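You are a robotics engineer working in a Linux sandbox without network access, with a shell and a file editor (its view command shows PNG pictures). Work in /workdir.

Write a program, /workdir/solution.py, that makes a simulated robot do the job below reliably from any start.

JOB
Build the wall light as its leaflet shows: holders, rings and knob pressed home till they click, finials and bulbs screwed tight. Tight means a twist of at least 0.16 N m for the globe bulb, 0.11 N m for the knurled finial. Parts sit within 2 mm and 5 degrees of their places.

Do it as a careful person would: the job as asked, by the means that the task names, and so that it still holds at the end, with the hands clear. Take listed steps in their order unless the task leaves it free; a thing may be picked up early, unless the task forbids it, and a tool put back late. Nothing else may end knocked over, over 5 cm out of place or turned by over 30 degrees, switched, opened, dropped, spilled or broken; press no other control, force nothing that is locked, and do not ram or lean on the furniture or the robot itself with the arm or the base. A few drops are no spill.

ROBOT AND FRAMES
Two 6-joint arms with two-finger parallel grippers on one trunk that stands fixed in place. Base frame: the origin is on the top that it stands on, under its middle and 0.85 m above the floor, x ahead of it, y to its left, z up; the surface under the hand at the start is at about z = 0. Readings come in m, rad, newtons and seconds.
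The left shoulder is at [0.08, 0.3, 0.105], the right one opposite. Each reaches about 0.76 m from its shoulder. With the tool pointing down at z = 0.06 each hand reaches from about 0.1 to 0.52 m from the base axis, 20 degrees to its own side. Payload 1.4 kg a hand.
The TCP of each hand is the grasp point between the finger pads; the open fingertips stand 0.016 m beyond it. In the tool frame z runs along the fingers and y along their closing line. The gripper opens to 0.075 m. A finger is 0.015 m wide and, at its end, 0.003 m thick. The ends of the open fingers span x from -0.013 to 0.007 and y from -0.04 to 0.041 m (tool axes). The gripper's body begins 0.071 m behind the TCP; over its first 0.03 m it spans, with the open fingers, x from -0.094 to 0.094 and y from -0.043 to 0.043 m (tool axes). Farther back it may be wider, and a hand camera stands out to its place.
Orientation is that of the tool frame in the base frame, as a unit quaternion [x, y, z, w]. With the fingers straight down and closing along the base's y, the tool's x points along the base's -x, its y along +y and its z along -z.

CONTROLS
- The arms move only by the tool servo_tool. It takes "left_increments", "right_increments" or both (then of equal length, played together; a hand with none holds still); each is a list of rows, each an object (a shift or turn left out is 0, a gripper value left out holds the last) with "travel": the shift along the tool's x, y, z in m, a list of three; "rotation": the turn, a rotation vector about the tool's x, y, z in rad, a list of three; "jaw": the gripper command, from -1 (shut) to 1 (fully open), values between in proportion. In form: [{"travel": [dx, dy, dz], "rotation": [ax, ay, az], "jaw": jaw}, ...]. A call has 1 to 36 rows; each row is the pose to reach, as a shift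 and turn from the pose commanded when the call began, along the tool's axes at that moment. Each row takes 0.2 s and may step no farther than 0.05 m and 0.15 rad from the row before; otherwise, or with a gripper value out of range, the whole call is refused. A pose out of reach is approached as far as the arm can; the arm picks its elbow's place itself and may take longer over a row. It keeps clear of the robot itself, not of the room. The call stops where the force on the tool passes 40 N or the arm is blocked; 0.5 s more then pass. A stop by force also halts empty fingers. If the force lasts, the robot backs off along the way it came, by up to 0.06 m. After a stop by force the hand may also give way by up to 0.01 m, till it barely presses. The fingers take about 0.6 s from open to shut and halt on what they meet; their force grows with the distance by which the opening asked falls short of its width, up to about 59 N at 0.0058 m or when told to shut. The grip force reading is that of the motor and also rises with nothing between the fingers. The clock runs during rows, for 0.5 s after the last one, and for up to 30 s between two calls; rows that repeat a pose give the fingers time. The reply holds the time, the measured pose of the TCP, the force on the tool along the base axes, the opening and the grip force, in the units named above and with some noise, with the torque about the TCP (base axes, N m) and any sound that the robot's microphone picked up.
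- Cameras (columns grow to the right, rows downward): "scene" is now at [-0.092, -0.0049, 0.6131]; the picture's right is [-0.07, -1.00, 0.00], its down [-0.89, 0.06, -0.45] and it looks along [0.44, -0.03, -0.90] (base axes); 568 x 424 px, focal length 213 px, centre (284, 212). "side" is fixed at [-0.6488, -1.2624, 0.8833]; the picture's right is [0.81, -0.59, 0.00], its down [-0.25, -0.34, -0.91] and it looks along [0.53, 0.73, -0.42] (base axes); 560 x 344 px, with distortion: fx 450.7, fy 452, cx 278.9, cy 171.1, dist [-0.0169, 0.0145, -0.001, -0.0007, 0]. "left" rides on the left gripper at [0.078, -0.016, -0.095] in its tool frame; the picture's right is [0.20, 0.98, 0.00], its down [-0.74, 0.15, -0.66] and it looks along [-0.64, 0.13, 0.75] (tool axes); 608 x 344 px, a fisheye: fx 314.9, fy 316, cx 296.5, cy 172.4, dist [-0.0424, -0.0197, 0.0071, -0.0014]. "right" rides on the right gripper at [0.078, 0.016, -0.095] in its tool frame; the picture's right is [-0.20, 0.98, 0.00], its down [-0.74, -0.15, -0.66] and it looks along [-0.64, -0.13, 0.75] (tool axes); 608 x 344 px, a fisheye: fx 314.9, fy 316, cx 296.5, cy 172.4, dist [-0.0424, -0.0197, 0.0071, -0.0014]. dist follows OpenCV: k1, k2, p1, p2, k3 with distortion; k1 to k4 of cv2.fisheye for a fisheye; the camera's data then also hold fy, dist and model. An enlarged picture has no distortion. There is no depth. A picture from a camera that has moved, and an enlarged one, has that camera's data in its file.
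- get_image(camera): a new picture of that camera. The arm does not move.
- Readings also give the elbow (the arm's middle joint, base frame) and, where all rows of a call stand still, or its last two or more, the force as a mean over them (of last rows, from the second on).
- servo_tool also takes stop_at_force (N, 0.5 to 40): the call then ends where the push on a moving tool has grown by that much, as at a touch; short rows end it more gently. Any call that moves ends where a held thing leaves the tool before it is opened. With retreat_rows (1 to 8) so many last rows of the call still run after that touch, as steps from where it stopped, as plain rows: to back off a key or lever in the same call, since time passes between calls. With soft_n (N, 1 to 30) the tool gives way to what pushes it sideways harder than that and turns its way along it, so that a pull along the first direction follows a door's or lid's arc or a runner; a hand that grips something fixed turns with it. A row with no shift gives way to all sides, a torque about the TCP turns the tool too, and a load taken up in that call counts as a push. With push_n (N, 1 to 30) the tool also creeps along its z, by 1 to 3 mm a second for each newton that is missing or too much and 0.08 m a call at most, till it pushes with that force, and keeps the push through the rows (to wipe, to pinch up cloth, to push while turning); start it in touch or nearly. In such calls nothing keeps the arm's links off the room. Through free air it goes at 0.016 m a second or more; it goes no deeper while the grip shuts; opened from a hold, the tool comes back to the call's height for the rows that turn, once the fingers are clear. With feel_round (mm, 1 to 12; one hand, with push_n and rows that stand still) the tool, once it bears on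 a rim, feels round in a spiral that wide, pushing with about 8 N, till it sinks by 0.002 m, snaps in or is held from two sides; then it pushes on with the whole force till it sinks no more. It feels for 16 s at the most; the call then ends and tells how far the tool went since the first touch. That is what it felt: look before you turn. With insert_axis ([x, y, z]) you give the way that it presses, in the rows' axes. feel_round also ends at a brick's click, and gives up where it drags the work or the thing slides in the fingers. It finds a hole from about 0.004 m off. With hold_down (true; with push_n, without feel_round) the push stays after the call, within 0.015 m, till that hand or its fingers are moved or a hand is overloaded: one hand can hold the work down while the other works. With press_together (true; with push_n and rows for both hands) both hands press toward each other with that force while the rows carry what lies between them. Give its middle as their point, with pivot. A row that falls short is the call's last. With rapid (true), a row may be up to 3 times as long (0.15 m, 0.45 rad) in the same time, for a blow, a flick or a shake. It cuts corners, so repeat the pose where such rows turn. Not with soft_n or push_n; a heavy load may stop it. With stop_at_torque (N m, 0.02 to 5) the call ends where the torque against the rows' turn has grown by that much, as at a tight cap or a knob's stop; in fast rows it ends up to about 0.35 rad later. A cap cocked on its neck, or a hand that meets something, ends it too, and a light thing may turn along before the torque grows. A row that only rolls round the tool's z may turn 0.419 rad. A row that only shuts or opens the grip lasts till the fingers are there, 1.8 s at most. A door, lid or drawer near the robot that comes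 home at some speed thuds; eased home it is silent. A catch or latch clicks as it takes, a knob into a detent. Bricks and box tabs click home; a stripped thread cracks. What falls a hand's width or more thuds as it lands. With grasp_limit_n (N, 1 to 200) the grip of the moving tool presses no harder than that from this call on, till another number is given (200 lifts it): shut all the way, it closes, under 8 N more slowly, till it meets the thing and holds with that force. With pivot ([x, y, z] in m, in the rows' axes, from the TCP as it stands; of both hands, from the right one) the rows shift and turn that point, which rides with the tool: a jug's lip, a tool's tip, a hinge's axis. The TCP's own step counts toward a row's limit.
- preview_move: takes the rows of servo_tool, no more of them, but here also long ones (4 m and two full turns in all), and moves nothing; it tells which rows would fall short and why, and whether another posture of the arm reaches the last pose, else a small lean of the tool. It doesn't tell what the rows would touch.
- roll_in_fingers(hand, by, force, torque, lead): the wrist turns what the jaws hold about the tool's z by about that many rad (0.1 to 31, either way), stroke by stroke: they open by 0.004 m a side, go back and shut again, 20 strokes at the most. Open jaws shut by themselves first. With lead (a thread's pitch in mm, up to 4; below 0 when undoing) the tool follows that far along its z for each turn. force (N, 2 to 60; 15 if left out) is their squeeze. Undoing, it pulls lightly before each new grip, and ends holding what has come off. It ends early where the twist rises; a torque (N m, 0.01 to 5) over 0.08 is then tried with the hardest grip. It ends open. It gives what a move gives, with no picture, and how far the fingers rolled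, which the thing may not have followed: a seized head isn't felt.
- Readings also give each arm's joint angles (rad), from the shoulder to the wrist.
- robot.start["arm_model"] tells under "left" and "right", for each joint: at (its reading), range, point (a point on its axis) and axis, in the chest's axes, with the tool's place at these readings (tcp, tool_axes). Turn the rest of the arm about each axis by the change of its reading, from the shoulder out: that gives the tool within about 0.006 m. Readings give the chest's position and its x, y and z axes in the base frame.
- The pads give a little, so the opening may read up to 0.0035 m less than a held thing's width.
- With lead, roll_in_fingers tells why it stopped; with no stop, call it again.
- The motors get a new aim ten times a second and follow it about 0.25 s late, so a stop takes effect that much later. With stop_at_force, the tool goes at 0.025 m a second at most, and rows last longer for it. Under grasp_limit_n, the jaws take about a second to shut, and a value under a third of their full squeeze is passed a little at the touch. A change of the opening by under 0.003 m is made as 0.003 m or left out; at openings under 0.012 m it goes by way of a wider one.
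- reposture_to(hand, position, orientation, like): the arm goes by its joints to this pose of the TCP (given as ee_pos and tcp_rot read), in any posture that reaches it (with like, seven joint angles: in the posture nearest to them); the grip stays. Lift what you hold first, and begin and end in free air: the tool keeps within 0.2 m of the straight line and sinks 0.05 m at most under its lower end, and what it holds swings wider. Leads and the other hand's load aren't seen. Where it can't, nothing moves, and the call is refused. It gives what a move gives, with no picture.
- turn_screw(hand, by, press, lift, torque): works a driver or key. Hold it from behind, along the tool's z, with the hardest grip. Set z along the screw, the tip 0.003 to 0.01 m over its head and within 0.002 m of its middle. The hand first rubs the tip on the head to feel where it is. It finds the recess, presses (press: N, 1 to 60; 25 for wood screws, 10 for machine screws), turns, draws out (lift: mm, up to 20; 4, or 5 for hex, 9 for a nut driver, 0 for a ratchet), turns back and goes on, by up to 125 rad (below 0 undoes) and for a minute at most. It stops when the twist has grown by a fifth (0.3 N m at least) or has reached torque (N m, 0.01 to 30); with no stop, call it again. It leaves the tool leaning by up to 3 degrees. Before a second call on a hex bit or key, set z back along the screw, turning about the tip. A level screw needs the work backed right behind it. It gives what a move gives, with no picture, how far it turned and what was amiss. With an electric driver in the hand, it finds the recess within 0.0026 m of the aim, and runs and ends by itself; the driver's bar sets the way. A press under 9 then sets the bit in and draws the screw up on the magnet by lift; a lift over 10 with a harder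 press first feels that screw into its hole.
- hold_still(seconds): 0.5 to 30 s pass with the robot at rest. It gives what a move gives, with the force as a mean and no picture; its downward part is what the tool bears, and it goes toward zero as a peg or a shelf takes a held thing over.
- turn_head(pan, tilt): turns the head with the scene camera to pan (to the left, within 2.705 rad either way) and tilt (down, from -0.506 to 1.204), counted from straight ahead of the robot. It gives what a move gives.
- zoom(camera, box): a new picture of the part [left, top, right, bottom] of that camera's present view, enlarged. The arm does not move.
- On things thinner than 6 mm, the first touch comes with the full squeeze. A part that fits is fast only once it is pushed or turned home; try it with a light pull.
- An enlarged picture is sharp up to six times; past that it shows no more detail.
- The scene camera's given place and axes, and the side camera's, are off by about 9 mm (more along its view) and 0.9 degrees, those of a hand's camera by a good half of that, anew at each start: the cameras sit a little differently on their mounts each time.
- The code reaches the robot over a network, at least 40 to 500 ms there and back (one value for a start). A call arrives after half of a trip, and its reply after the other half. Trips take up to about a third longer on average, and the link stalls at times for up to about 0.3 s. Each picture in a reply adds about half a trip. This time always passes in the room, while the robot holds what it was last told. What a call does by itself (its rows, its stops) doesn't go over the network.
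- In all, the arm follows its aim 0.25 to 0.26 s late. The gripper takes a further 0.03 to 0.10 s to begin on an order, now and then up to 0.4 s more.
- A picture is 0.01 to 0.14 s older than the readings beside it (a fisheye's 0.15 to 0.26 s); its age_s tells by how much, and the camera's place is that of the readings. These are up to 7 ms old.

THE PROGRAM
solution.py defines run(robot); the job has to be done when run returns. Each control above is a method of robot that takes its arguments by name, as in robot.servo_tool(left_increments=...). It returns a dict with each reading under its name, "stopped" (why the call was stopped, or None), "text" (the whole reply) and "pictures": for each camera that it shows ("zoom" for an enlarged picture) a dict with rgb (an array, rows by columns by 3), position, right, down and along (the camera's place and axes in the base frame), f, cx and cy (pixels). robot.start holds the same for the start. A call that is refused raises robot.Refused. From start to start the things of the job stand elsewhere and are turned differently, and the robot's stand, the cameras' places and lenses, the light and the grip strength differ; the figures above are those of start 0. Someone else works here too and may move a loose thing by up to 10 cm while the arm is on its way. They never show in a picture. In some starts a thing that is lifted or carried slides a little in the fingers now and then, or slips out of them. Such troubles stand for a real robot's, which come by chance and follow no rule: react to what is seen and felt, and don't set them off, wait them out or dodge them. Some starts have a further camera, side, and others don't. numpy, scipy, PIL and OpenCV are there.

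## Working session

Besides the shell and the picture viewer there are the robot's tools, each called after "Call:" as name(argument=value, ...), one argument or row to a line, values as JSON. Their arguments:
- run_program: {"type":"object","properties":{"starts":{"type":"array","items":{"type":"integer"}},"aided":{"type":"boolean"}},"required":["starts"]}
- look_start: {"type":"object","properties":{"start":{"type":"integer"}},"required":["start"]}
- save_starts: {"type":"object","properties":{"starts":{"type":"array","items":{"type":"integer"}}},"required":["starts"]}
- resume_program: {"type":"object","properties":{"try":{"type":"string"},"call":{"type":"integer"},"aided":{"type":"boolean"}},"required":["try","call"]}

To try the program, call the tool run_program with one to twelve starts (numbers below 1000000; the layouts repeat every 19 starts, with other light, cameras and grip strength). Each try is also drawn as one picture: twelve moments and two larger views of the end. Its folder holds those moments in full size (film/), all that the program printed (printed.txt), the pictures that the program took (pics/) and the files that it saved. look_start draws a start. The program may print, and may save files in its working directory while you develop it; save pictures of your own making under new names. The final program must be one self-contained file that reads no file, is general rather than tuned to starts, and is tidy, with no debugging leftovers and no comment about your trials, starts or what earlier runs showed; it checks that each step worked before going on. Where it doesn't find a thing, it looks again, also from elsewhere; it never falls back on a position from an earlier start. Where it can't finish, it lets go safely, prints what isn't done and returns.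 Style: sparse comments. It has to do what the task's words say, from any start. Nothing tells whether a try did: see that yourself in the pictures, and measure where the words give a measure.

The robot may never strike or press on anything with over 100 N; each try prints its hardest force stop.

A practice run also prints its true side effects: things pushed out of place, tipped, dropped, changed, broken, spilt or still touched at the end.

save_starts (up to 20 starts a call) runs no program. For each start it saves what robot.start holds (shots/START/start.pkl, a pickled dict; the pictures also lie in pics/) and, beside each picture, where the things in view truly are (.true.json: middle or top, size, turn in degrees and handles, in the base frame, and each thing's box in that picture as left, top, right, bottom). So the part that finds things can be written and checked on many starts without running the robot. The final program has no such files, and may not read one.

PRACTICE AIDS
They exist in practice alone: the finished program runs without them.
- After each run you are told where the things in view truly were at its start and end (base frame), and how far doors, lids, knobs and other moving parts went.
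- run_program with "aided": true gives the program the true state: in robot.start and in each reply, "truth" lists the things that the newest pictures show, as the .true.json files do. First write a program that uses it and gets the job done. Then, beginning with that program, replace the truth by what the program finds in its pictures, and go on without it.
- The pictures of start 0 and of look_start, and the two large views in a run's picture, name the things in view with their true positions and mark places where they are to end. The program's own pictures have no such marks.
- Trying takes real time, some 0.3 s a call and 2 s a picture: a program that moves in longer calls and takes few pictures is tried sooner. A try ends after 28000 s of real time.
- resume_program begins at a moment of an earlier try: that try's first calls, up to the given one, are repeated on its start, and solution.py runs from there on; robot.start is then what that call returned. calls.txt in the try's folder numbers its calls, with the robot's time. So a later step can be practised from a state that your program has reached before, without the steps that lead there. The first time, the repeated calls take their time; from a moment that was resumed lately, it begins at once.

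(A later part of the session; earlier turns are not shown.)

```bash
cd /workdir && cat src/h_handler.py
```

```text
# ---------------------------------------------------------------- handling

TIP, HOVER, SET_RISE, MOST_LEAN, DETOUR, SHAVES = 0.016, 0.035, 0.025, 54, 1.0, (0.001, -0.002, -0.005)
Stance = collections.namedtuple('Stance', 'cost tool gap')
Plan = collections.namedtuple('Plan', 'cost arm thing clasp pick target put')


def cheapest(options):
    return min(filter(None, options), key=lambda option: option.cost, default=None)


@functools.cache
def clasps(kind, most_lean):
    """The tool's poses in the frame of a part that it holds, with their costs; for a mere move, lean hardly counts."""
    move = most_lean > MOST_LEAN
    options = [((0.1 if move else 1) * abs(lean * RAD) + 0.15 * k + abs(skew), lean * RAD, skew, depth)
               for lean in range(-174, 181, 6) if abs(lean) <= most_lean for k, depth in enumerate(kind.depths)
               for skew in ((0, -0.6, 0.6) if move and kind is BULB else (0,))]
    return [(cost, tool_pose(EZ * kind.grip, 0, lean) @ spin(skew) @ shift(x=0.002, z=depth - TIP))
            for cost, lean, skew, depth in sorted(options)]


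def ways_round(kind, T):
    """The part's pose turned about its axis in each way that it may be taken, with a cost."""
    if kind is PLATE:
        return [(T, 0), (T @ spin(math.pi), 0)]
    if T[2, 2] > 0.9 or T[2, 2] < -0.9:
        return [(T @ spin(k * math.pi / 12), 0) for k in range(24)]
    y = unit(cross(EZ, T[:3, 2]))
    T = pose(np.c_[cross(y, T[:3, 2]), y, T[:3, 2]], T[:3, 3])
    return [(T @ spin(half + a), abs(a)) for half in (0, math.pi) for a in (0, -0.25, 0.25, -0.5, 0.5)]


def nearest_like(kind, T, target):
    """The target, turned about its axis to be as like T as it can."""
    x = inv(target)[:3, :3] @ between(T[:3, 2], target[:3, 2]) @ T[:3, 0]
    turn = math.atan2(x[1], x[0])
    return target @ spin(round(turn / math.pi) * math.pi if kind is PLATE else turn)


def deepest(arm, q, kind, T):
    """The posture that is commanded to bring a part to T: beyond q where it is pressed home there."""
    return q + arm.pressing(q, 28) if kind in (HOLDER, RING, KNOB) and T[2, 3] > SLAB_TOP else q


class Handler(Surveyor):
    """Picks parts up and sets them down."""

    def __init__(self, robot):
        super().__init__(robot)
        self.least, self.stances = SHAVES[0], {}
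        self.start_afresh()

    def start_afresh(self):
        self.lost, self.search = None, None
        for arm in self.arms:
            arm.refused = []

    def stance(self, arm, space, kind, T, G, rise):
        """The handiest pose of the tool for a part at T, held at G, that is free for a straight rise."""
        key = arm, T.tobytes(), G.tobytes(), rise, self.least
        if key not in self.stances:
            self.stances[key] = self.best_stance(arm, space, kind, T, G, rise, self.least)
        return self.stances[key]

    @staticmethod
    def best_stance(arm, space, kind, T, G, rise, least):
        options, best = [], Stance(math.inf, None, None)
        tight = lambda gap: (max(0, 0.009 - gap) / 0.008) ** 2 if gap > least else math.inf
        for turned, cost in ways_round(kind, T):
            tool = turned @ G
            q = arm.solve(tool, 0.05) if tool[2, 2] < -0.35 else None
            top = None if q is None else arm.solve(shift(z=rise) @ tool, 0.04)
            if top is not None and all(abs(top - refused).max() > 0.15 for refused in arm.refused):
                cramped = max(0, 0.15 - min(arm.chain.margin(q), arm.chain.margin(top)))
                options.append((cost + 1.5 * (1 + tool[2, 2]) + 3 * cramped + 0.1 * abs(q[5]), tool, q, top))
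        for cost, tool, q, top in sorted(options, key=lambda o: o[0]):
            if cost >= best.cost - 0.02:
                break
            sight = np.linspace(apply(tool, arm.eye[:3, 3]), tool[:3, 3], 12)[:-2] + 0.5 * rise * EZ
            cost += 0.5 * (space.gap(np.c_[sight, np.full(10, 0.006)]) < 0)
            room = guard_gap(arm, arm.chain.frames(deepest(arm, q, kind, T)), kind.width)
            for extra, play in ((0, 0.016), (0.1, 0.01), (0.25, 0.006), (0.5, 0.0045)):
                opening, gap = min(0.075, kind.width + play), room
                for s in (0, 0.15, 0.35, 0.65, 1):
                    if cost + extra + tight(gap) < best.cost - 0.02:
                        gap = min(gap, space.hand_gap(arm, q + s * (top - q), opening, T=shift(z=s * rise) @ tool))
                if cost + extra + tight(gap) < best.cost - 0.02:
                    best = Stance(cost + extra + tight(gap), tool, opening)
                if gap < least - 0.04:
                    break
        return best if best.gap else None

    def plan(self, arm, thing, targets, rise, most_lean, start=None):
        """The handiest way for this arm to take a thing, from where it is or from start, straight to a (cost, pose) target."""
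        kind, space, best = thing.kind, self.bench.space(arm, [thing], others=False), None
        doubt = 0.3 * thing.strikes + 2 * max(0, 0.7 - thing.score)
        for cost, G in clasps(kind, most_lean):
            for more, target in targets:
                more += doubt + cost
                pick = (best is None or more < best.cost) and self.stance(arm, space, kind, thing.T if start is None else start, G, HOVER)
                put = pick and (best is None or more + pick.cost < best.cost) and self.stance(arm, space, kind, target, G, rise)
                best = cheapest([best, put and Plan(more + pick.cost + put.cost, arm, thing, G, pick, target, put)])
        return best

    def rests(self, thing, arms, lying):
        """Poses on clear ground, handy for these arms, in which a thing may stand, or lie with its top toward the last arm."""
        bench, kind, spots = self.bench, thing.kind, []
        space = Space(bench.furniture() + [s for t in bench.things if t is not thing for s in t.solids()])
        for xy in (vec(x, y) for x in np.arange(0.1, bench.back, 0.02) for y in np.arange(*bench.ends, 0.02)):
            reach = [norm(xy - arm.foot[:2, 3]) for arm in arms]
            floors = {bench.floor(xy + d) for d in itertools.product((-0.035, 0.035), repeat=2)}
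            if min(reach) > 0.19 and max(reach) < 0.48 and norm(xy) > 0.17 and len(floors) == 1:
                gap = space.gap(np.array([[*xy, bench.floor(xy) + 0.025, 0.02]]))
                cost = 3 * max(abs(r - 0.3) for r in reach) + 15 * (Space.FAR - gap) + 0.3 * norm(xy - thing.centre[:2])
                if gap > kind.radius - 0.008:
                    spots.append((cost + 0.2 * (lying and not bench.floor(xy)), xy))
        used = []
        for _, xy in sorted(spots, key=lambda s: s[0]):
            if len(used) < 4 and all(norm(xy - other) > 0.05 for other in used):
                used.append(xy)
                bearing = math.atan2(*(arms[-1].foot[:2, 3] - xy)[::-1])
                postures = [(t * RAD, bearing + a) for t in kind.lies[:1] for a in (0, -1, 1)] if lying else [(0, 0)]
                for T in (kind.resting(xy, bench.floor(xy), *posture) for posture in postures):
                    if (lying or kind is not BULB) and space.gap(np.c_[apply(T, kind.rim), np.zeros(len(kind.rim))]) > 0.006:
                        yield T

    def detour(self, thing, ideal, direct, lying):
        """The handiest way to set a thing down where direct(thing, pose) has a plan for it, or where it can be stood up."""
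        def onward(rest):
            if thing.kind is BULB or not lying:
                return direct(thing, rest)
            xy = thing.kind.centre(rest)[:2]
            return self.plan(ideal.arm, thing, [(DETOUR + ideal.cost, thing.kind.resting(xy, self.bench.floor(xy)))], SET_RISE, 90, rest)

        plans = []
        for arm in self.arms:
            space = self.bench.space(arm, [thing], others=False)
            if any(self.stance(arm, space, thing.kind, thing.T, G, HOVER) for _, G in clasps(thing.kind, 180)):
                ways = [(onward(rest), rest) for rest in self.rests(thing, (arm, ideal.arm), lying)]
                targets = [(DETOUR + way.cost + 0.02 * k, rest) for k, (way, rest) in enumerate(ways) if way]
                plans.append(self.plan(arm, thing, targets, SET_RISE, 180))
        return cheapest(plans)

    def handiest(self, thing, target, rise):
        """The plan that suits target best, wherever the thing is now; a closer shave where there is no other."""
        self.stances = {}
        for self.least in SHAVES:
            plan = cheapest(self.plan(arm, thing, [(0, target)], rise, MOST_LEAN, target) for arm in self.arms)
            if plan:
                return plan
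        raise Trouble(f'no hand reaches the place of the {thing.kind.name}')

    def choose(self, things, target, rise, spare_lean):
        """The next move with one of these things: straight to target where that is handy, else to a rest on the way."""
        ideal = self.handiest(things[0], target, rise)
        for k, self.least in enumerate(SHAVES[SHAVES.index(self.least):]):
            lean = min(MOST_LEAN, abs(math.asin(ideal.clasp[0, 2])) / RAD + spare_lean + 12 * k + 1)
            direct = lambda thing, start=None: cheapest(self.plan(arm, thing, [(0, target)], rise, lean, start) for arm in self.arms)
            plan = cheapest(map(direct, things))
            for lying, bearable in ((False, 1.5), (True, 3.5)):
                if plan is None or plan.cost > ideal.cost + bearable:
                    plan = cheapest([plan, *(self.detour(thing, ideal, direct, lying) for thing in things)])
            if plan:
                return plan
        return None

    def inspect(self, arm, thing):
        """Looks at a thing from close by."""
        kind = thing.kind
        distance, radius = (0.3, 0.16) if kind is PLATE else (0.17, kind.height / 2 + 0.03)
        axis = thing.T[:3, 2] if kind is HOLDER and not thing.upright else None
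        if self.stand_over(arm, thing.centre, distance, axis):
            return self.refind(arm, thing, self.view_from_hand(arm, thing.centre, radius), thorough=True)
        thing.sure = True
        return True

    def refind(self, arm, thing, view, thorough=False):
        """Corrects a thing's pose from a close view; True where it is about as it was thought to be."""
        kind, before, bench = thing.kind, copy.copy(thing), self.bench
        among = [(bench.assembly(), bench.board)] if thing.askew else None
        view = view.without(*among[0]) if among else view
        fits = [rest_fit(view, kind, thing.T, 0.005 if among else 0.003, 5000 if among else 1500, among)]
        doubtful = thorough or not fits[0] or fits[0].score < (0.8 if kind is KNOB else 0.6)
        if doubtful and kind is not PLATE and (among or bench.open_ground(thing.centre[:2])):
            others = [(t.kind, t.T) for t in bench.things if t is not thing and (t.kind.tint == kind.tint if t.fitted else t.likely)]
            near = lambda xy: np.linalg.norm(xy - before.centre[:2], axis=-1) < 0.025
            fits += spot(view, kind, bench.floor, near, others, 2, among)
        fit = max(filter(None, fits), key=lambda f: f.score, default=None)
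        log('refind', kind.name, [f and round(f.score, 2) for f in fits], fit and (kind.centre(fit.T) - before.centre) * 1e3, fit and fit.T[:3, 2], fit and fit.sure)
        if not fit or fit.score < 0.5:
            self.lose(thing)
            return False
        thing.seen(fit)
        return norm(thing.centre - before.centre) < 0.008 and angle_of(thing.T[:3, 2], before.T[:3, 2]) < 0.25

    def lose(self, thing, fell=False):
        """Forgets a thing; the next search begins where it was, unless it was only a doubtful find."""
        self.bench.things.remove(thing)
        if fell or thing.score > 0.8:
            thing.askew = thing.askew or fell
            self.lost, self.search = thing, None

    def take(self, plan):
        """Shuts the fingers on the planned thing; False where it has to be planned anew."""
        arm, thing, kind = plan.arm, plan.thing, plan.thing.kind
        self.make_room(arm)
        if (thing.askew or not thing.upright) and (thing.sharpness < 3500 or not thing.sure) and not self.inspect(arm, thing):
            return False
        taken, planned = plan.pick.tool @ inv(plan.clasp), arm.solve(shift(z=HOVER) @ plan.pick.tool)
        above = arm.solve(shift(z=HOVER) @ nearest_like(kind, taken, thing.T) @ plan.clasp, 0.01)
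        wide = min(0.075, plan.pick.gap + 0.02 * (guard_gap(arm, arm.chain.frames(planned), 0.075) > 0.015))
        if above is None or not self.travel(arm, above, gap=wide, rest=2, then=[arm.solve(plan.pick.tool)]):
            arm.refused.append(planned)
            return False
        view = self.view_from_hand(arm, thing.centre, 0.11 if kind is PLATE else max(kind.radius, kind.height / 2) + 0.02)
        if not self.refind(arm, thing, view):
            return False
        tool = nearest_like(kind, taken, thing.T) @ plan.clasp
        reach = min(HOVER, kind.height - kind.grip + kind.depths[0] + 0.004 if thing.upright else kind.radius + 0.012)
        stopped = arm.glide(shift(z=reach) @ tool, gap=plan.pick.gap)
        arm.settle(shift(z=reach) @ tool, 0.001)
        stopped = stopped or arm.glide(shift(z=0.004) @ tool, pace=0.008) or arm.glide(tool, rest=0)
        log('at part', stopped, (arm.tool[:3, 3] - tool[:3, 3]) * 1e3, arm.force)
        if not stopped and arm.tool[2, 3] - tool[2, 3] < 0.005:
            arm.settle(tool, 0.001, tries=2)
        if not stopped and norm(arm.tool[:3, 3] - tool[:3, 3]) < 0.0035:
            hold = inv(arm.tool) @ nearest_like(kind, taken, thing.T)
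            arm.grip(kind.squeeze)
            log('gripped', arm.opening, arm.reply[arm.name + '_grip_force'], (arm.tool[:3, 3] - tool[:3, 3]) * 1e3)
            if -0.005 < arm.opening - kind.width < 0.002:
                arm.held, arm.hold = thing, centred(kind, hold)
                return True
            arm.open(plan.pick.gap)
        else:
            arm.refused.append(planned)
        arm.glide(shift(z=HOVER) @ tool)
        thing.sharpness, thing.strikes = 1, thing.strikes + 1
        return False

    def pick(self, plan):
        if self.take(plan):
            plan.arm.glide(shift(z=0.012) @ plan.arm.tool, shift(z=HOVER) @ plan.arm.tool)
        return self.holding(plan.arm)

    def holding(self, arm):
        """Is the part still in the fingers? One that has slipped out is forgotten."""
        if arm.held and arm.empty:
            log('LOST', arm.held.kind.name, arm.opening, arm.tool[:3, 3] * 1e3)
            arm.held.T = arm.tool @ arm.hold
            self.lose(arm.held, fell=True)
            arm.held = None
        return arm.held is not None

    def sight_held(self, arm):
        """Measures how the part sits in the fingers."""
        kind = arm.held.kind
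        size = 0.1 if kind is PLATE else max(kind.radius, kind.height / 2) + 0.012
        view = arm.look(apply(arm.tool @ arm.hold, EZ * kind.height / 2), size)
        view.cov = np.zeros((6, 6))
        about = adjoint(inv(arm.hold) @ pose(p=apply(arm.hold, EZ * kind.grip)))
        for doubt in (1, 4):
            spread = about * vec(0.0012 * doubt, 0.0005, 0.001 * doubt, 0.008, 0.03 * doubt, 0.008)
            fit = find(view, kind.shape, view.T @ inv(arm.eye) @ arm.hold, spread, tries=1500 * doubt)
            log('held', kind.name, fit and round(fit.quality, 2), fit and fit.count, fit and np.linalg.solve(about, untwist(inv(arm.hold) @ arm.eye @ fit.C)) * 1e3)
            if fit and fit.quality > 0.45:
                arm.hold = arm.eye @ fit.C
                return True
        return False

    def carry(self, arm, target, rise):
        """Brings the held part over target and measures it there; gives the stance, or None."""
        for _ in range(4):
            hold = arm.hold
            stance = self.best_stance(arm, self.bench.space(arm, [arm.held]), arm.held.kind, target, inv(hold), rise, self.least - 0.004)
            if stance is None:
                break
            above = arm.solve(shift(z=rise) @ stance.tool)
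            arrived = self.travel(arm, above, rest=2, then=[deepest(arm, arm.solve(stance.tool), arm.held.kind, target)])
            if not self.holding(arm):
                break
            if not arrived:
                arm.refused.append(above)
            elif not self.sight_held(arm) or norm(arm.hold[:3, 3] - hold[:3, 3]) < 0.003:
                return stance
        return None

    def tool_for(self, arm, target):
        """The tool's pose, the nearest to its present one, that puts the held part at target."""
        return nearest_like(arm.held.kind, arm.tool @ arm.hold, target) @ inv(arm.hold)

    def release(self, arm, rise):
        """Opens the fingers as far as they have room, and lifts them off."""
        thing, tool, space = arm.held, arm.tool, self.bench.space(arm, [arm.held])
        gap = max((thing.kind.width + play for play in (0.012, 0.008, 0.0045)),
                  key=lambda gap: min(0.003, space.hand_gap(arm, arm.q, gap)) + 0.05 * gap)
        thing.T, arm.held = tool @ arm.hold, None
        arm.open(gap)
        log('release', gap, arm.opening)
        if arm.glide(shift(z=0.01) @ tool, shift(z=rise) @ tool):
            arm.glide(tool @ shift(z=-rise))

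    def set_down(self, arm, targets):
        """Sets the held part down in the first of these poses that the arm can reach."""
        thing = arm.held
        for target in targets:
            if self.carry(arm, target, SET_RISE):
                tool = self.tool_for(arm, target)
                arm.glide(shift(z=0.005) @ tool)
                arm.settle(shift(z=0.005) @ tool, 0.002, tries=2)
                stopped = arm.glide(shift(z=-0.002) @ tool, pace=0.004, free=False)
                log('set down', (arm.tool[:3, 3] - tool[:3, 3]) * 1e3, arm.force)
                if stopped or arm.tool[2, 3] - tool[2, 3] > 0.007:
                    arm.glide(shift(z=SET_RISE) @ tool)
                elif self.holding(arm):
                    self.release(arm, SET_RISE)
                    thing.T, thing.askew = shift(*(thing.centre - thing.kind.centre(target))[:2]) @ target, False
            if not self.holding(arm):
                return
        raise Trouble(f'there is no place to put the {thing.kind.name} down')

    def resorts(self, arm):
        """All poses in which the held part might be set down, the one that it came from last."""
        return itertools.chain(self.rests(arm.held, [arm], False), self.rests(arm.held, [arm], True), [arm.held.T])

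    def locate(self, kind, near):
        """The parts of a kind to choose from, fallen ones before all others; looks for one that is missing."""
        bench, lost = self.bench, self.lost
        if kind in bench.missing():
            self.search = self.search or self.searches(kind, lost.centre if lost else near, lost if lost and lost.askew else None)
            any(kind not in bench.missing() for _ in self.search)
        things = sorted((t for t in bench.loose(kind) if t.likely), key=lambda t: t.strikes - t.score)
        if not things:
            raise Trouble(f'no {kind.name} is to be found')
        return [t for t in things if t.askew] or things

    def advance(self, things, target, rise, spare_lean):
        """Makes one move with one of these things; gives the arm that then holds it ready for target, or None."""
        plan = self.choose(things, target, rise, spare_lean)
        if plan is None:
            log('no plan', things[0].kind.name, [t.centre * 1e3 for t in things])
            self.make_room(min(self.arms, key=lambda arm: norm(arm.foot[:3, 3] - things[0].centre)))
            things[0].strikes += 2
            self.inspect(self.busy, things[0])
            return None
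        log('plan', plan.thing.kind.name, plan.arm.name, 'direct' * (plan.target is target), 'cost %.2f' % plan.cost, plan.thing.centre * 1e3, 'lean %.0f' % (math.atan2(plan.clasp[0, 2], -plan.clasp[2, 2]) / RAD), '%.2f %.3f %.2f %.3f' % (plan.pick.cost, plan.pick.gap, plan.put.cost, plan.put.gap), plan.thing.kind.centre(plan.target) * 1e3, self.least)
        if self.pick(plan) and plan.target is not target:
            self.set_down(plan.arm, itertools.chain([plan.target], self.resorts(plan.arm)))
        return plan.arm if plan.arm.held else None


def centred(kind, hold):
    """How a part at hold, in the tool's frame, sits once the fingers have shut on it."""
    at = apply(hold, EZ * kind.grip)
    R = hold[:3, :3]
    if kind is PLATE:
        R = between(R[:, 1], EY * np.sign(R[1, 1])) @ R
    elif kind is not BULB:
        R = between(R[:, 2], unit(R[:, 2] * (1, 0, 1))) @ R
    return pose(R, at * (1, 0, 1)) @ shift(z=-kind.grip)
```

```bash
cd /workdir && cat src/g_survey.py src/i_job.py
```

```text
# ------------------------------------------------------------------ survey

class Surveyor:
    """Gets the arms about, learns their errors and finds the parts."""

    def __init__(self, robot):
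        self.robot = robot
        self.arms = [Arm(robot, name) for name in ('left', 'right')]
        self.bench = Bench(robot, self.arms)
        self.rng, self.busy = np.random.default_rng(0), self.arms[0]

    def travel(self, arm, goal, margin=0.02, gap=None, rest=1, then=()):
        """Takes the arm round what is in its way; False where there is no way, or none onward to the postures then."""
        space, opening = self.bench.space(arm, [arm.held]), max(arm.opening, gap or 0)
        for least in (margin, margin / 2, 0.003):
            path = route(arm, space, goal, opening, arm.load(), least)
            if path:
                close = any(guard_gap(arm, arm.chain.frames(q), opening) < Space.FAR for q in (goal, *then))
                return (not close or arm.allows([*path, *then])) and not arm.follow(path, rest=rest, gap=gap)
        return False

    def park(self, arm):
        goal = tucked(-1.6 if arm.name == 'left' else -1.3)
        if abs(arm.q - goal).max() > 0.1 and not self.travel(arm, goal, 0.03):
            raise Trouble(f'the {arm.name} arm finds no way to its rest')

    def make_room(self, arm):
        """Gives this arm its turn; the stops of the other one may have changed its commanded pose."""
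        if arm is not self.busy:
            self.park(self.busy)
            self.busy = arm
            arm.relax()

    def stand_over(self, arm, point, distance, axis=None):
        """Goes where the hand's camera sees point over the fingers: steeply, or aslant along an axis."""
        found = []
        for lean in np.arange(-20, 41, 10) * RAD:
            for yaw in np.arange(24) * math.pi / 12:
                for far in (distance, 1.3 * distance):
                    T = tool_pose(point, yaw, lean) @ pose(p=-arm.eye[:3, 3] - far * vec(-0.37, 0, 0.93))
                    q = arm.solve(T, 0.06)
                    if q is not None:
                        slant = 0 if axis is None else 3 * max(0, 0.5 - abs(T[:3, :3] @ vec(-0.37, 0, 0.93) @ axis))
                        found.append((abs(lean + 0.15) + 2 * far / distance + 0.25 * abs(q - arm.q).max() + slant, q))
        space = self.bench.space(arm)
        clear = (q for _, q in sorted(found, key=lambda f: f[0]) if space.hand_gap(arm, q, 0.075) > 0.02)
        return any(self.travel(arm, q, gap=0.075, rest=2) for q in itertools.islice(clear, 3))

    def view_from_hand(self, arm, point, radius):
        view = arm.look(point, radius)
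        self.bench.mask(view, arm)
        return view

    def calibrate(self, arm, sights=11):
        """Looks at the board from the postures that tell most about the arm's errors; False where too few looks served."""
        bench, rng = self.bench, self.rng
        self.make_room(arm)
        arm.forget()
        space, centre = bench.space(arm), apply(bench.board, mm(0, 5, 20))
        postures = []
        for _ in range(20000):
            steep, bearing = rng.uniform(0.1, 0.95), rng.uniform(0, 2 * math.pi)
            sight = heading(bearing) * math.sin(steep) - EZ * math.cos(steep)
            aim = unit((rng.uniform(-0.45, -0.25), rng.uniform(-0.3, 0.3), 1))
            R = rot(sight * rng.uniform(0, 2 * math.pi)) @ between(aim, sight)
            q = arm.solve(pose(R, centre - sight * rng.uniform(0.24, 0.4) - R @ arm.eye[:3, 3]), 0.08)
            if q is not None and space.hand_gap(arm, q, 0.075) > 0.035:
                postures.append((q, adjoint(inv(bench.board)) @ arm.sensitivity(q)[1] / vec(6, 6, 8, 40, 25, 20)[:, None] * 1e4))
                if len(postures) == 200:
                    break
        good, colours = 0, []
        for _ in range(2 * sights):
            if good == sights or not postures:
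                break
            worth = [np.linalg.slogdet(np.eye(6) + A @ arm.cov @ A.T)[1] - 0.25 * abs(q - arm.q).max() for q, A in postures]
            if not self.travel(arm, postures.pop(int(np.argmax(worth)))[0], 0.03, gap=0.075, rest=2):
                continue
            view = self.view_from_hand(arm, centre, 0.15)
            fit = find(view, BOARD, bench.board, 1e-4 * np.eye(6), tries=12000 if good < 3 else 2000)
            log('sight', arm.name, fit and round(fit.quality, 2), fit and untwist(inv(bench.board) @ fit.T) * 1e3)
            if fit and fit.quality > 0.45:
                arm.learn(fit, bench.board)
                colours.append(view.wood_colour())
                good += 1
                if good in (3, 6, 9):
                    self.view_fingers(arm, (0.075, 0.04, 0.015)[good // 3 - 1])
        colours = [c for c in colours if c is not None]
        arm.wood = np.median(colours, 0) if colours else bench.wood
        log('model', arm.name, arm.x * 1e3, arm.wood)
        self.park(arm)
        return good >= 5

    def view_fingers(self, arm, gap):
        if abs(gap - arm.opening) > 0.003:
            arm.play([arm.command] * 4, gap)
        view = arm.look(apply(arm.tool, mm(0, 0, -5)), 0.03 + gap / 2)
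        view.blocked[:], view.cov = 0, np.zeros((6, 6))
        fit = find(view, finger_shape(arm.opening), view.T @ inv(arm.eye), np.linalg.cholesky(arm.cov[18:, 18:]) * 1.5)
        log('fingers', fit and round(fit.quality, 2), fit and untwist(arm.eye @ fit.C) * 1e3)
        if fit and fit.quality > 0.5:
            arm.learn(fit)

    def survey(self):
        bench = self.bench
        for arm in self.arms:
            self.park(arm)
        for _ in range(3):
            if bench.find_board() and all(map(self.calibrate, self.arms[::-1])) and (bench.track_board() or 1) < 0.004:
                break
        else:
            raise Trouble('the backboard is not to be seen')
        log('board', bench.board[:3, 3], bench.fix, [T[:2] for T, _, _ in bench.trays])
        self.overlook((PLATE, *ROUND_KINDS))
        high = bench.ends[1]
        for x, y in ((0.12, high - 0.05), (0.14, high - 0.22), (0.33, high - 0.08), (0.33, high - 0.2)):
            self.scan(vec(x, y, 0.01), (PLATE, *ROUND_KINDS) if x > 0.2 else ROUND_KINDS)
        for point in self.grid(vec(0.2, high - 0.13, 0)):
            if bench.missing(0.65):
                self.scan(point, bench.missing(0.65))
        bench.keep_best(spare=0)
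        bench.surveyed = True

    def overlook(self, kinds):
        """Looks the bench over with the head."""
        self.park(self.busy)
        low, high = self.bench.ends
        for x, y in itertools.product((0.33, 0.11), np.linspace(high - 0.11, low + 0.11, 4)):
            self.bench.take_in(self.bench.look(vec(x, y, 0), 0.125), [k for k in kinds if k is not PLATE or x > 0.2])

    def scan(self, point, kinds, fallen=None):
        """Looks round a point with the nearer hand."""
        arm = min(self.arms, key=lambda arm: norm(arm.foot[:2, 3] - point[:2]))
        self.make_room(arm)
        if self.stand_over(arm, point, 0.26):
            view = self.view_from_hand(arm, point, 0.13)
            self.bench.take_in(view, kinds)
            if fallen and fallen.kind in self.bench.missing(0.7):
                self.bench.take_in_fallen(view, fallen)

    def grid(self, near):
        low, high = self.bench.ends
        points = [vec(x, y, 0.01) for x in (0.07, 0.22, 0.37) for y in np.linspace(low + 0.03, high - 0.03, 7)]
        return sorted(points, key=lambda p: norm(p - near))

    def searches(self, kind, near, fallen):
        """Looks for a part ever farther from near; pauses before each look."""
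        near, board = vec(*near[:2], 0.02), [apply(self.bench.board, (*at, 0.03)) for at in SEATS]
        yield
        self.scan(near, [kind], fallen)
        yield
        self.overlook([kind])
        for k, point in enumerate(sorted(board, key=lambda p: norm(p - near)) * bool(fallen) + self.grid(near)):
            yield
            self.scan(point, [kind], fallen if k < 8 else None)


# ---------------------------------------------------------------- assembly

# a part's places on the board, the heights of its foot there and as it enters, and the lean in degrees to spare
Step = collections.namedtuple('Step', 'kind places height entry fixing lean')
Step.rise = property(lambda step: step.entry - step.height + 0.014)
STEPS = [Step(HOLDER, SEATS, 0.0222, SEAT_TOP, 'press', 18), Step(PLATE, SEATS[1:2], 0.028, 0.0585, 'lower', 24),
         Step(FINIAL, STUDS, PLATE_TOP, STUD_TOP, 'screw', 12), Step(ROSETTE, SEATS, PLATE_TOP, HOLDER_TOP, 'lower', 24),
         Step(SHADE, SEATS, 0.056, HOLDER_TOP, 'lower', 24), Step(RING, SEATS, 0.059, HOLDER_TOP, 'press', 24),
         Step(BULB, SEATS, 0.055, HOLDER_TOP, 'screw', 42), Step(KNOB, [SHAFT], 0.0225, SHAFT_TOP, 'press', 18)]
Thread = collections.namedtuple('Thread', 'pitch turns torque squeeze')
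THREADS = {FINIAL: Thread(0.001, 6, 0.11, 60), BULB: Thread(0.003, 3, 0.16, 30)}
PROBES = [(0, 0)] + [(r * math.cos(a), r * math.sin(a)) for r, n in ((0.001, 5), (0.002, 9)) for a in np.arange(n) * 2 * math.pi / n]
TURN = 2 * math.pi


def swung(T, about, angle):
    return pose(p=about[:3, 3]) @ spin(angle) @ pose(p=-about[:3, 3]) @ T


class Job(Handler):
    """Fits the parts to the board."""

    def sight_board(self, arm, at, least=0.36, cover=None):
        """The fit of the board round one of its points; its level is where that point lies for this arm."""
        bench = self.bench
        view = self.view_from_hand(arm, apply(bench.board, (*at, 0.04)), 0.085)
        if arm.held:
            cover = [(arm.held.kind.outside, inv(arm.eye) @ arm.hold)]
        elif cover:
            cover = [(cover.kind.outside, inv(view.T) @ cover.T)]
        for doubt in (1, 8) if least > 0.3 else (1,):
            spread = np.diag(vec(0.001 * doubt, 0.001 * doubt, 0.0005, 0.002, 0.002, 0.008 * doubt))
            fit = find(view, bench.assembly(), bench.board, spread, cover, 1000 * doubt)
            log('board', fit and round(fit.quality, 2), fit and fit.count, fit and untwist(inv(bench.board) @ fit.T) * 1e3)
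            if fit and fit.quality > least:
                board = levelled(fit.T)
                fit.level = pose(p=apply(fit.T, (*at, 0.05)) - apply(board, (*at, 0.05))) @ board
                bench.move_board(levelled(fit.level))
                return fit
        return None

    def aim(self, arm, at):
        """Sights the board; where the held part hides it, first from one side."""
        fit, home, tool = self.sight_board(arm, at), arm.q, arm.tool
        for side in (0.07, -0.07) * (fit is None):
            q = arm.solve(shift(z=0.015) @ tool @ shift(y=side))
            fit = q is not None and self.travel(arm, q, rest=2) and self.sight_board(arm, at)
            if fit and self.travel(arm, home, rest=2):
                return (self.sight_board(arm, at, 0.1) or fit).level
        return fit.level if fit else None

    def foot(self, arm, target):
        """Where the held part's foot is, from target."""
        return apply(arm.tool, arm.hold[:3, 3]) - target[:3, 3]

    def enter(self, arm, step, target, probes):
        """Feels the held part in over its rim; gives the place where it went in, or None."""
        entry, push = step.entry - step.height, 4 if step.fixing == 'press' else 0
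        for x, y in probes:
            at = lambda z: self.tool_for(arm, shift(x, y, entry + z) @ target)
            arm.glide(at(0.003), pace=0.006)
            arm.settle(at(0.003), 0.0005, arm.hold[:3, 3], tries=3)
            if not self.holding(arm):
                return None
            before = self.foot(arm, target)
            arm.glide(at(-0.007), pace=0.004, free=False, rest=2, push=push)
            off = self.foot(arm, target)
            log('probe', before * 1e3, off * 1e3, entry * 1e3, arm.force)
            if not self.holding(arm):
                return None
            if off[2] < entry - 0.0017:
                return shift(*off[:2] / 2) @ target
        arm.glide(at(0.014))
        return None

    def press(self, arm, step, target):
        """Presses the held part home, harder and harder till it clicks."""
        clicked = lambda: 'snap' in arm.heard or 'click' in arm.heard
        arm.grip(60)
        for force in (6, 12, 18, 24, 29, 33):
            if clicked() or arm.empty:
                break
            arm.glide(self.tool_for(arm, target), push=force, free=False, rest=2)
            log('press', force, self.foot(arm, target) * 1e3, arm.force, arm.opening)
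        arm.glide(arm.tool, free=False)
        return clicked()

    def lower(self, arm, step, target):
        """Lets the held part down till it rests."""
        arm.glide(self.tool_for(arm, shift(z=0.003) @ target), free=False, pace=0.008)
        for depth in (0.004, 0.008):
            arm.glide(self.tool_for(arm, shift(z=-depth) @ target), free=False, pace=0.004, rest=2)
            log('lower', self.foot(arm, target) * 1e3, arm.force)
            down = self.foot(arm, target)[2] < 0.002
            if down:
                break
        arm.glide(arm.tool, free=False)
        return down

    def sweep(self, arm, tool, target, gap):
        """How far the hand can turn from tool round the upright through target: forward (clockwise) and back."""
        space, ends = self.bench.space(arm, [arm.held]), []
        for step in (-0.1, 0.1):
            angle, last = 0.0, arm.solve(tool, 0.0)
            while last is not None:
                q, top = (arm.solve(shift(z=z) @ swung(tool, target, angle + step), 0.05) for z in (-0.003, 0.009))
                if q is None or top is None or abs(q - last).max() > 0.35 or space.hand_gap(arm, q, gap) < self.least:
                    break
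                angle, last = angle + step, q
            ends.append(angle)
        return ends

    def swing(self, arm, tool, target, angles, heights, **options):
        """Turns the hand between two angles, the part between two heights; gives the stop and the angle reached."""
        shares = np.linspace(0, 1, 2 + int(abs(angles[1] - angles[0]) / 0.2))[1:]
        stopped = arm.glide(*(swung(shift(z=np.interp(s, (0, 1), heights)) @ tool, target, np.interp(s, (0, 1), angles))
                              for s in shares), free=arm.gap > 0, **options)
        middle = sum(angles) / 2
        return stopped, middle + wrap(rotvec(arm.tool[:3, :3] @ tool[:3, :3].T)[2] - middle)

    def screw(self, arm, step, target):
        """Turns the held part in, stroke by stroke; True where it came tight after its thread's turns."""
        thing, thread, tool = arm.held, THREADS[step.kind], self.tool_for(arm, target)
        height = lambda more=0.0: thread.pitch * max(0, thread.turns - (thing.turned + more) / TURN)
        gap, angle, snug, fresh, done = step.kind.width + 0.01, 0.0, False, thing.turned == 0, False
        low, high = self.sweep(arm, tool, target, gap)
        log('sweep', low, high)
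        arm.glide(shift(z=height() - 0.003) @ tool, free=False, pace=0.004)
        while thing.turned < (thread.turns + 2) * TURN and high - low > 0.25:
            if angle - low < min(0.4, (high - low) / 2):
                arm.open(gap)
                stopped, angle = self.swing(arm, tool, target, (angle, high), [height()] * 2, turn=0.28, rapid=True)
                high = angle - 0.1 if stopped else high
                if abs(self.foot(arm, target)[2] - height()) > 0.003:
                    arm.settle(swung(shift(z=height()) @ tool, target, angle), 0.002, tries=2)
            arm.grip(thread.squeeze if snug or thing.turned > 1.5 * TURN else step.kind.squeeze)
            if arm.empty:
                return False
            end = max(low, angle - 0.35) if snug else low
            stopped, reached = self.swing(arm, tool, target, (angle, end), (height() - 0.002, height(angle - end) - 0.002),
                                          turn=0.02 if snug else 0.14, stop_at_torque=thread.torque * (1.7 if snug else 1.4))
            thing.turned, angle = thing.turned + max(angle - reached, 0.05), reached
            log('stroke', round(thing.turned / RAD), snug, (stopped or '')[:50], (self.foot(arm, target) - height() * EZ) * 1e3, arm.torque, arm.opening)
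            tight = 'torque' in (stopped or '') or arm.torque[2] > thread.torque + 0.09
            done, snug, low = tight and snug, tight, angle + 0.1 if stopped and not tight else low
            if done or (fresh and high - low < 0.7 and thing.turned > 1):
                break
        arm.open(gap)
        self.swing(arm, tool, target, (angle, 0.0), [height()] * 2)
        return done and thing.turned > 0.8 * thread.turns * TURN

    def insert(self, arm, step, at):
        """Sets the held part into its place; gives that place as the arm sees it, or None."""
        place, arm.held.turned = shift(*at, step.height), 0.0
        for probes in (PROBES[:6], PROBES, PROBES[:6]):
            if not self.carry(arm, self.bench.board @ place, step.rise):
                break
            board = self.aim(arm, at)
            if not self.holding(arm):
                break
            if board is None:
                self.park(arm)
                self.bench.track_board()
                continue
            arm.heard = ''
            target = self.enter(arm, step, board @ place, probes)
            if target is not None or not arm.held:
                return target
        if arm.held:
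            self.set_down(arm, self.resorts(arm))
        return None

    def sight_place(self, arm, step, at, thing):
        """How far above its place a part sits that has just been let go, or None where it is not seen there."""
        kind, board = step.kind, self.sight_board(arm, at, cover=thing)
        if board is None:
            return None
        place, reach = board.T @ shift(*at, step.height), step.entry - step.height
        board.view.cov = np.zeros((6, 6))
        fit = find(board.view, kind.outside, place @ shift(z=min(reach, 0.01) / 2), np.diag((5e-4, 5e-4, 0.004, 0.01, 0.01, 1e-4)),
                   [(self.bench.assembly(), board.C)], 500)
        log('place', fit and round(fit.quality, 2), fit and fit.count, fit and untwist(inv(place) @ fit.T) * 1e3)
        return (inv(place) @ fit.T)[2, 3] if fit and fit.quality > 0.35 else None

    def seated(self, step, at):
        """A loose part that has got into its place, if there is one."""
        p = apply(self.bench.board, (*at, 0))
        return next((t for t in self.bench.loose(step.kind)
                     if t.upright and norm((t.T[:3, 3] - p)[:2]) < 0.005 and 0.015 < t.T[2, 3] < step.entry), None)

    def fasten(self, arm, step, at, target, felt):
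        """Fixes the held part and lets go; tells whether it was felt to go home, now or before, and marks it once it is seen there."""
        thing, place = arm.held, shift(*at, step.height)
        felt = getattr(self, step.fixing)(arm, step, target) or felt
        self.release(arm, step.rise)
        high = self.sight_place(arm, step, at, thing)
        if high is None and self.stand_over(arm, thing.centre, 0.2):
            high = self.sight_place(arm, step, at, thing)
        log('DONE' if felt else 'FAILED', step.kind.name, at, high)
        if high is None:
            self.lose(thing, fell=True)
        else:
            thing.T, thing.askew = self.bench.board @ shift(z=high) @ place, high > step.entry - step.height
            thing.place = place if felt and abs(high) < 0.0035 else None
            self.bench.move_board(self.bench.board)
        return felt

    def fit(self, step, at):
        """Fits one part; after a mishap it takes the part anew, where it sits or wherever it has got to."""
        bench, place, tries, felt = self.bench, shift(*at, step.height), 0, False
        self.start_afresh()
        refusals = lambda: sum(len(arm.refused) for arm in self.arms)
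        while not any(t.fitted and np.array_equal(t.place, place) and t.kind is step.kind for t in bench.things):
            if tries > 20:
                raise Trouble(f'the {step.kind.name} will not go home')
            things, before = self.locate(step.kind, apply(bench.board, (*at, 0))), refusals()
            thing = self.seated(step, at)
            if thing:
                plan = self.handiest(thing, thing.T, 0.01)
                log('retake', plan.arm.name, thing.centre * 1e3)
                arm, plan.arm.heard = plan.arm, ''
                target = pose(bench.board[:3, :3], (*thing.T[:2, 3], step.height)) if self.take(plan) else None
            else:
                arm, felt = self.advance(things, bench.board @ place, step.rise, step.lean), False
                target = arm and self.insert(arm, step, at)
            if target is not None:
                felt = self.fasten(arm, step, at, target, felt)
            tries += 3 if target is not None else 0.3 if refusals() > before else 1

    def build(self):
        self.survey()
        for step in STEPS:
            for at in step.places:
                self.fit(step, at)

    def finish(self):
        """Sets down what is held, clears the hands and names what is not fitted."""
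        for arm in self.arms:
            with contextlib.suppress(Trouble, self.robot.Refused):
                if self.holding(arm):
                    self.set_down(arm, self.resorts(arm))
                self.park(arm)
        fitted = [t.kind for t in self.bench.things if t.fitted]
        return [f'{s.kind.count - fitted.count(s.kind)} x {s.kind.name}' for s in STEPS if fitted.count(s.kind) < s.kind.count]
```

```bash
cd /workdir && cat lg.py | head -40; python3 lg.py 34:57 | grep -n "bulb" | head -40
```

```text
# python3 lg.py run:start [from_call [to_call]] [-a] : condensed log
import sys,glob,re
a=[x for x in sys.argv[1:] if x[0]!='-']; r,s=a[0].split(':')
d=sorted(glob.glob(f'/workdir/runs/{int(r):03d}_start{s}'))[0]
lo=int(a[1]) if len(a)>1 else 0; hi=int(a[2]) if len(a)>2 else 10**9
skip=() if '-a' in sys.argv else ('sight ','fingers','model ','stroke','at part None','gripped','checkpoint','press ','lower ','heard: snap','board 0','board [','place 0','probe','torque grew','set down','held ','stops so far')
if '-b' in sys.argv: skip+=('refind','sweep','score')
for l in open(d+'/log.txt'):
    m=re.match(r'\s*(\d+)\s+([\d.]+)\s+([\d.]+) (.*)',l)
    if not m:
        if 'Error' in l or 'File' in l: print(l[:150].rstrip())
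        continue
    if lo<=int(m[1])<=hi and not any(k in m[4] for k in skip):
        t=re.sub(r'np.float64\(([^)]*)\)',r'\1',m[4]); t=re.sub(r'(\d+\.\d{3})\d+',r'\1',t); t=re.sub(r' +',' ',t).replace('[ ','[').replace(' ]',']')
        print(m[1],t[:150])
6:117  bulb [441.3 -233.4 29.] axis [0.13 -0.97 0.19] score 0.89 sharp 1518 
7:117  bulb [442.2 -388.3 30.4] axis [0.59 -0.76 0.26] score 0.83 sharp 1437 
8:117  bulb [409.4 -302.8 55.4] axis [-0.01 0. 1.] score 0.90 sharp 1457 
146:916 plan bulb right direct cost 0.47 [409.41 -302.78 55.42] lean 18 0.08 0.064 0.08 0.064 [357.08 85.69 105.] 0.001
147:918 refind bulb [0.9] [0.23 0.14 0.7] [-0.02 -0.01 1.] True
150:980 DONE bulb (-0.08, 0.013) 0.001
151:980 plan bulb right direct cost 3.34 [441.32 -233.44 29.01] lean -54 1.25 0.058 0.85 0.064 [374.55 6.56 105.] 0.001
152:982 refind bulb [0.85, 0.85] [0.85 -0.28 0.75] [0.01 -0.93 0.36] True
153:984 refind bulb [1.0] [-0.45 0.6 -0.5] [0.12 -0.92 0.38] True
156:1053 FAILED bulb (0.0, 0.013) 0.008
158:1055 refind bulb [0.88] [-0.4 -0.7 0.35] [0. 0.05 1.] True
161:1101 DONE bulb (0.0, 0.013) 8.174e-05
162:1101 plan bulb right cost 5.31 [442.24 -388.25 30.36] lean 108 1.34 0.054 0.78 0.064 [360. -362.67 28.96] 0.001
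163:1103 refind bulb [0.77, 0.72] [0.71 0.51 0.17] [0.63 -0.73 0.26] True
164:1105 refind bulb [0.77] [0.21 -0.82 -0.02] [0.62 -0.74 0.27] True
166:1119 plan bulb right direct cost 1.38 [359.91 -362.44 28.96] lean -30 0.49 0.064 0.37 0.064 [390.98 -72.35 105.] 0.001
167:1121 refind bulb [1.0] [-1.07 -1.66 1.58] [-0.62 -0.65 0.44] True
170:1370 FAILED bulb (0.08, 0.013) -0.008
172:1372 refind bulb [0.95] [-0.55 0.08 -1.] [0.01 -0.03 1.] True
176:1385 FAILED bulb (0.08, 0.013) -0.009
178:1387 refind bulb [0.94] [-0.14 0.16 -0.19] [-0. -0.01 1.] True
181:1400 FAILED bulb (0.08, 0.013) -0.009
183:1402 refind bulb [0.94] [-0.27 0.38 -0.25] [-0.01 -0.03 1.] True
187:1414 FAILED bulb (0.08, 0.013) -0.009
189:1416 refind bulb [0.82] [0.43 -0.14 0.65] [-0.01 0.02 1.] True
193:1427 FAILED bulb (0.08, 0.013) -0.009
195:1429 refind bulb [0.86] [-0.32 0.07 -0.55] [0.02 0.01 1.] True
198:1441 FAILED bulb (0.08, 0.013) -0.009
200:1443 refind bulb [0.88] [0.21 0.44 -0.33] [0.01 -0.01 1.] True
203:1456 FAILED bulb (0.08, 0.013) -0.009
204:1456 TROUBLE the bulb will not go home
205:1456  bulb [375. 6.3 105.] axis [0. 0. 1.] score 0.88 sharp 3923 fitted
206:1456  bulb [391.6 -71.9 95.4] axis [0. 0. 1.] score 0.88 sharp 3929 
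207:1456  bulb [358.3 84.6 105.] axis [0. 0. 1.] score 0.90 sharp 3896 fitted
224:1457 left: ['1 x bulb', '1 x knob']
```

```bash
cd /workdir && python3 lg.py 34:57 980 1400 -a | cut -c1-170 | awk 'NR<=60 || (NR>60 && NR%4==0) || /FAILED|DONE|place|probe|sweep/' | head -120
```

```text
980 board 0.58 360 [-0.79 -0.26 -0.71 -1.6 -1.23 5.1]
980 place 0.93 148 [0.31 -0.24 1.17 2.25 -0.14 0.]
980 DONE bulb (-0.08, 0.013) 0.001
980 == checkpoint bulb0 call 980
980 plan bulb right direct cost 3.34 [441.32 -233.44 29.01] lean -54 1.25 0.058 0.85 0.064 [374.55 6.56 105.] 0.001
982 refind bulb [0.85, 0.85] [0.85 -0.28 0.75] [0.01 -0.93 0.36] True
984 refind bulb [1.0] [-0.45 0.6 -0.5] [0.12 -0.92 0.38] True
987 at part None [-0.06 -0.26 0.94] [0.6 0.8 1.2]
988 gripped 0.046 17.0 [-0.38 0.06 -1.01]
991 held bulb 0.88 70 [0.14 0.02 -2.73 -0.86 22.31 -1.18]
992 board 0.73 472 [1.35 1.47 0.39 2.99 -2.08 -2.47]
997 probe [0.01 0.03 20.02] [2.37 2.03 16.15] 17.800 [0.8 -0.7 2.9]
1002 probe [0.62 -0.2 19.28] [2.99 0.72 16.29] 17.800 [1. 0.1 2.1]
1007 probe [-0.71 0.53 19.31] [2.01 1.56 16.69] 17.800 [0.8 -0.8 1.2]
1012 probe [-0.88 1.01 22.43] [0.98 1.72 17.24] 17.800 [0.3 -0.1 1.4]
1017 probe [-1.15 -1. 20.22] [1.31 0.69 17.04] 17.800 [0.6 -0.1 2.2]
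1020 probe [0.54 -0.93 20.95] [1.67 0.35 16.92] 17.800 [2.2 0.5 2.9]
1023 held bulb 0.8 66 [0.01 -0.02 0.01 -0.57 14.29 -0.74]
1024 board 0.72 463 [-1.11 -1.18 0.76 -1.81 -0.35 3.4]
1028 probe [-0.02 0.1 20.96] [0.91 1.03 17.97] 17.800 [1.2 -0.6 3.4]
1031 probe [0.69 -0.03 20.51] [3.23 0.73 16.1] 17.800 [-0.5 0. 2.1]
1036 probe [0.92 0.64 19.82] [1.75 2.59 17.14] 17.800 [1. -0.3 1.8]
1038 probe [-0.81 0.64 20.07] [0.43 2.53 18.34] 17.800 [2. -0.2 1.7]
1041 probe [-0.66 -0.98 21.53] [0.15 1.06 18.5] 17.800 [0.8 -0.4 3.2]
1046 probe [1.38 -1.01 19.25] [2.75 1.68 16.27] 17.800 [1.6 -0.8 3.2]
1048 probe [1.71 -0.03 20.78] [3.49 2.4 16.02] 17.800 [-0.4 -1.6 1.5]
1048 sweep 0.0 0.0
1051 release 0.06 0.058
1053 board 0.72 563 [-0.47 0.17 0.89 -1.03 -1.01 -0.54]
1053 place 0.88 105 [0.06 0.09 8.5 -1.22 0.36 0.]
1053 FAILED bulb (0.0, 0.013) 0.008
1053 retake right [374.9 7.06 113.5]
1055 refind bulb [0.88] [-0.4 -0.7 0.35] [0. 0.05 1.] True
1062 at part None [-0.66 -1.18 0.77] [2.5 2.9 1.3]
1065 gripped 0.046 16.4 [0.76 0.71 0.49]
1065 sweep -1.600 1.700
1068 stroke 91 False [-0.05 3.04 -1.02] [0.1 -0.16 0.06] 0.046
1073 stroke 280 False [-0.89 4.61 -0.77] [0.17 -0.36 0.04] 0.046
1077 stroke 468 False [-1.3 5.42 2.04] [-0.01 -0.09 0.1] 0.046
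1081 stroke 656 False [-1.73 5.27 0.13] [-0.04 -0.05 0.06] 0.046
1085 stroke 844 False [-1.86 4.94 -0.29] [-0.47 0.32 0.12] 0.046
1089 stroke 1033 False [-0.86 4.26 -0.52] [-0.11 -0.06 0.02] 0.046
1093  * servo_tool stopped in row 6 (right hand): the torque grew by the amount asked; the commanded pose is now the measured one ['stopped in row 6 (right
1094 stroke 1066 False stopped in row 6 (right hand): the torque grew by [1.28 1.39 0.29] [-0.01 0.06 -0.06] 0.046
1096  * servo_tool stopped in row 10 (right hand): the torque grew by the amount asked; the commanded pose is now the measured one ['stopped in row 10 (rig
1097 stroke 1072 True stopped in row 10 (right hand): the torque grew by [1.54 1.08 0.6] [-0.01 -0.06 -0.03] 0.046
1099 release 0.06 0.057
1101 board 0.57 577 [1.13 -0.82 -0.07 -3.2 -3.76 -5.73]
1101 place 0.92 132 [0.12 -0.09 0.08 -2.55 0.81 0.]
1101 DONE bulb (0.0, 0.013) 8.174e-05
1101 == checkpoint bulb1 call 1101
1101 plan bulb right cost 5.31 [442.24 -388.25 30.36] lean 108 1.34 0.054 0.78 0.064 [360. -362.67 28.96] 0.001
1103 refind bulb [0.77, 0.72] [0.71 0.51 0.17] [0.63 -0.73 0.26] True
1105 refind bulb [0.77] [0.21 -0.82 -0.02] [0.62 -0.74 0.27] True
1110 at part None [-0.38 0.91 0.14] [-4.1 0.4 0.8]
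1111 gripped 0.046 16.0 [-0.62 0.9 -0.17]
1114 held bulb 0.34 39 [-0.33 0.06 -0.37 -1.81 -33.15 -8.69]
1114 held bulb 0.38 45 [-0.13 -0.11 -1.8 -1.48 -56.68 -4.34]
1117 set down [-0.1 0.23 2.35] [-1.5 -0.5 2.8]
1118 release 0.06 0.059
1125 gripped 0.046 16.5 [-0.55 0.4 -2.52]
1134 probe [0.03 -0.32 20.65] [1.1 3.31 17.17] 17.800 [1.1 -0.4 2.9]
1137 probe [1.32 0.11 21.95] [1.75 4.25 16.71] 17.800 [1.7 0.5 5.2]
1140 probe [0.2 0.7 20.46] [0.25 4.72 17.85] 17.800 [1.8 0. 3.7]
1143 probe [-0.8 0.72 20.02] [1.78 4.71 17.66] 17.800 [3. 1.1 5.]
1148 probe [-1.36 -0.88 20.27] [0.87 2.22 18.3] 17.800 [2.6 -0.4 3.4]
1153 probe [0.17 -1.45 20.04] [0.94 2.25 18.63] 17.800 [-0.8 0.8 3.]
1162 probe [1.03 0.29 20.64] [1.3 5.02 18.67] 17.800 [2. 0.7 3.7]
1164 probe [1.27 0.05 20.82] [1.9 4.15 18.68] 17.800 [0.7 1. 3.7]
1169 probe [0.98 0.92 20.25] [0.7 5.91 18.4] 17.800 [2.7 0.1 3.9]
1173 probe [-0.88 1.01 20.02] [0.04 4.85 17.99] 17.800 [3.8 0.5 4.1]
1176 probe [-1.14 -0.45 21.24] [-0.83 1.9 17.78] 17.800 [1.4 0. 3.7]
1181 probe [-0.14 -0.95 20.94] [-1.56 -2.12 12.62] 17.800 [1.3 -1. 2.1]
1181 sweep -0.2 0.5
1194 stroke 120 False [-0.17 1.9 0.29] [0. 0.05 0.06] 0.044
1210 stroke 278 False [0.04 2.1 0.59] [0.04 0.04 0.05] 0.045
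1226 stroke 437 False [0.09 2.12 -1.01] [0.02 0.01 0.02] 0.045
1242 stroke 595 False [0.14 2.06 -0.52] [0.05 0.08 0.05] 0.045
1258 stroke 755 False [1.23 1.43 -0.92] [-0.04 0.04 0.05] 0.046
1274 stroke 913 False [-7.33 1.78 2.47] [-0.05 0.13 0.14] 0.045
1290 stroke 1071 False [0.66 4.05 0.72] [0.04 0.07 0.07] 0.045
1306 stroke 1229 False [0.42 2.82 -0.5] [0.02 0.06 -0.01] 0.045
1322 stroke 1388 False [0.18 2.63 0.26] [-0.02 0. 0.04] 0.045
1338 stroke 1547 False [0.45 3.75 1.19] [0.01 0.02 0.05] 0.045
1354 stroke 1706 False [0.2 1.54 0.02] [-0.04 0.04 0.04] 0.045
1368 release 0.06 0.057
1370 place 0.93 112 [-0.14 0.12 -8.68 -3.38 -1.25 -0.]
1370 FAILED bulb (0.08, 0.013) -0.008
1370 retake right [391.74 -71.44 96.32]
1380 sweep -1.800 2.200
1385 place 1.0 132 [-0.21 -0.14 -9.41 3.6 -3.17 0.]
1385 FAILED bulb (0.08, 0.013) -0.009
1395 gripped 0.046 15.8 [-0.4 0.78 0.27]
1395 sweep -1.900 2.200
1400 place 0.99 139 [-0.19 -0.12 -9.36 3.79 -1.9 0.]
1400 FAILED bulb (0.08, 0.013) -0.009
```

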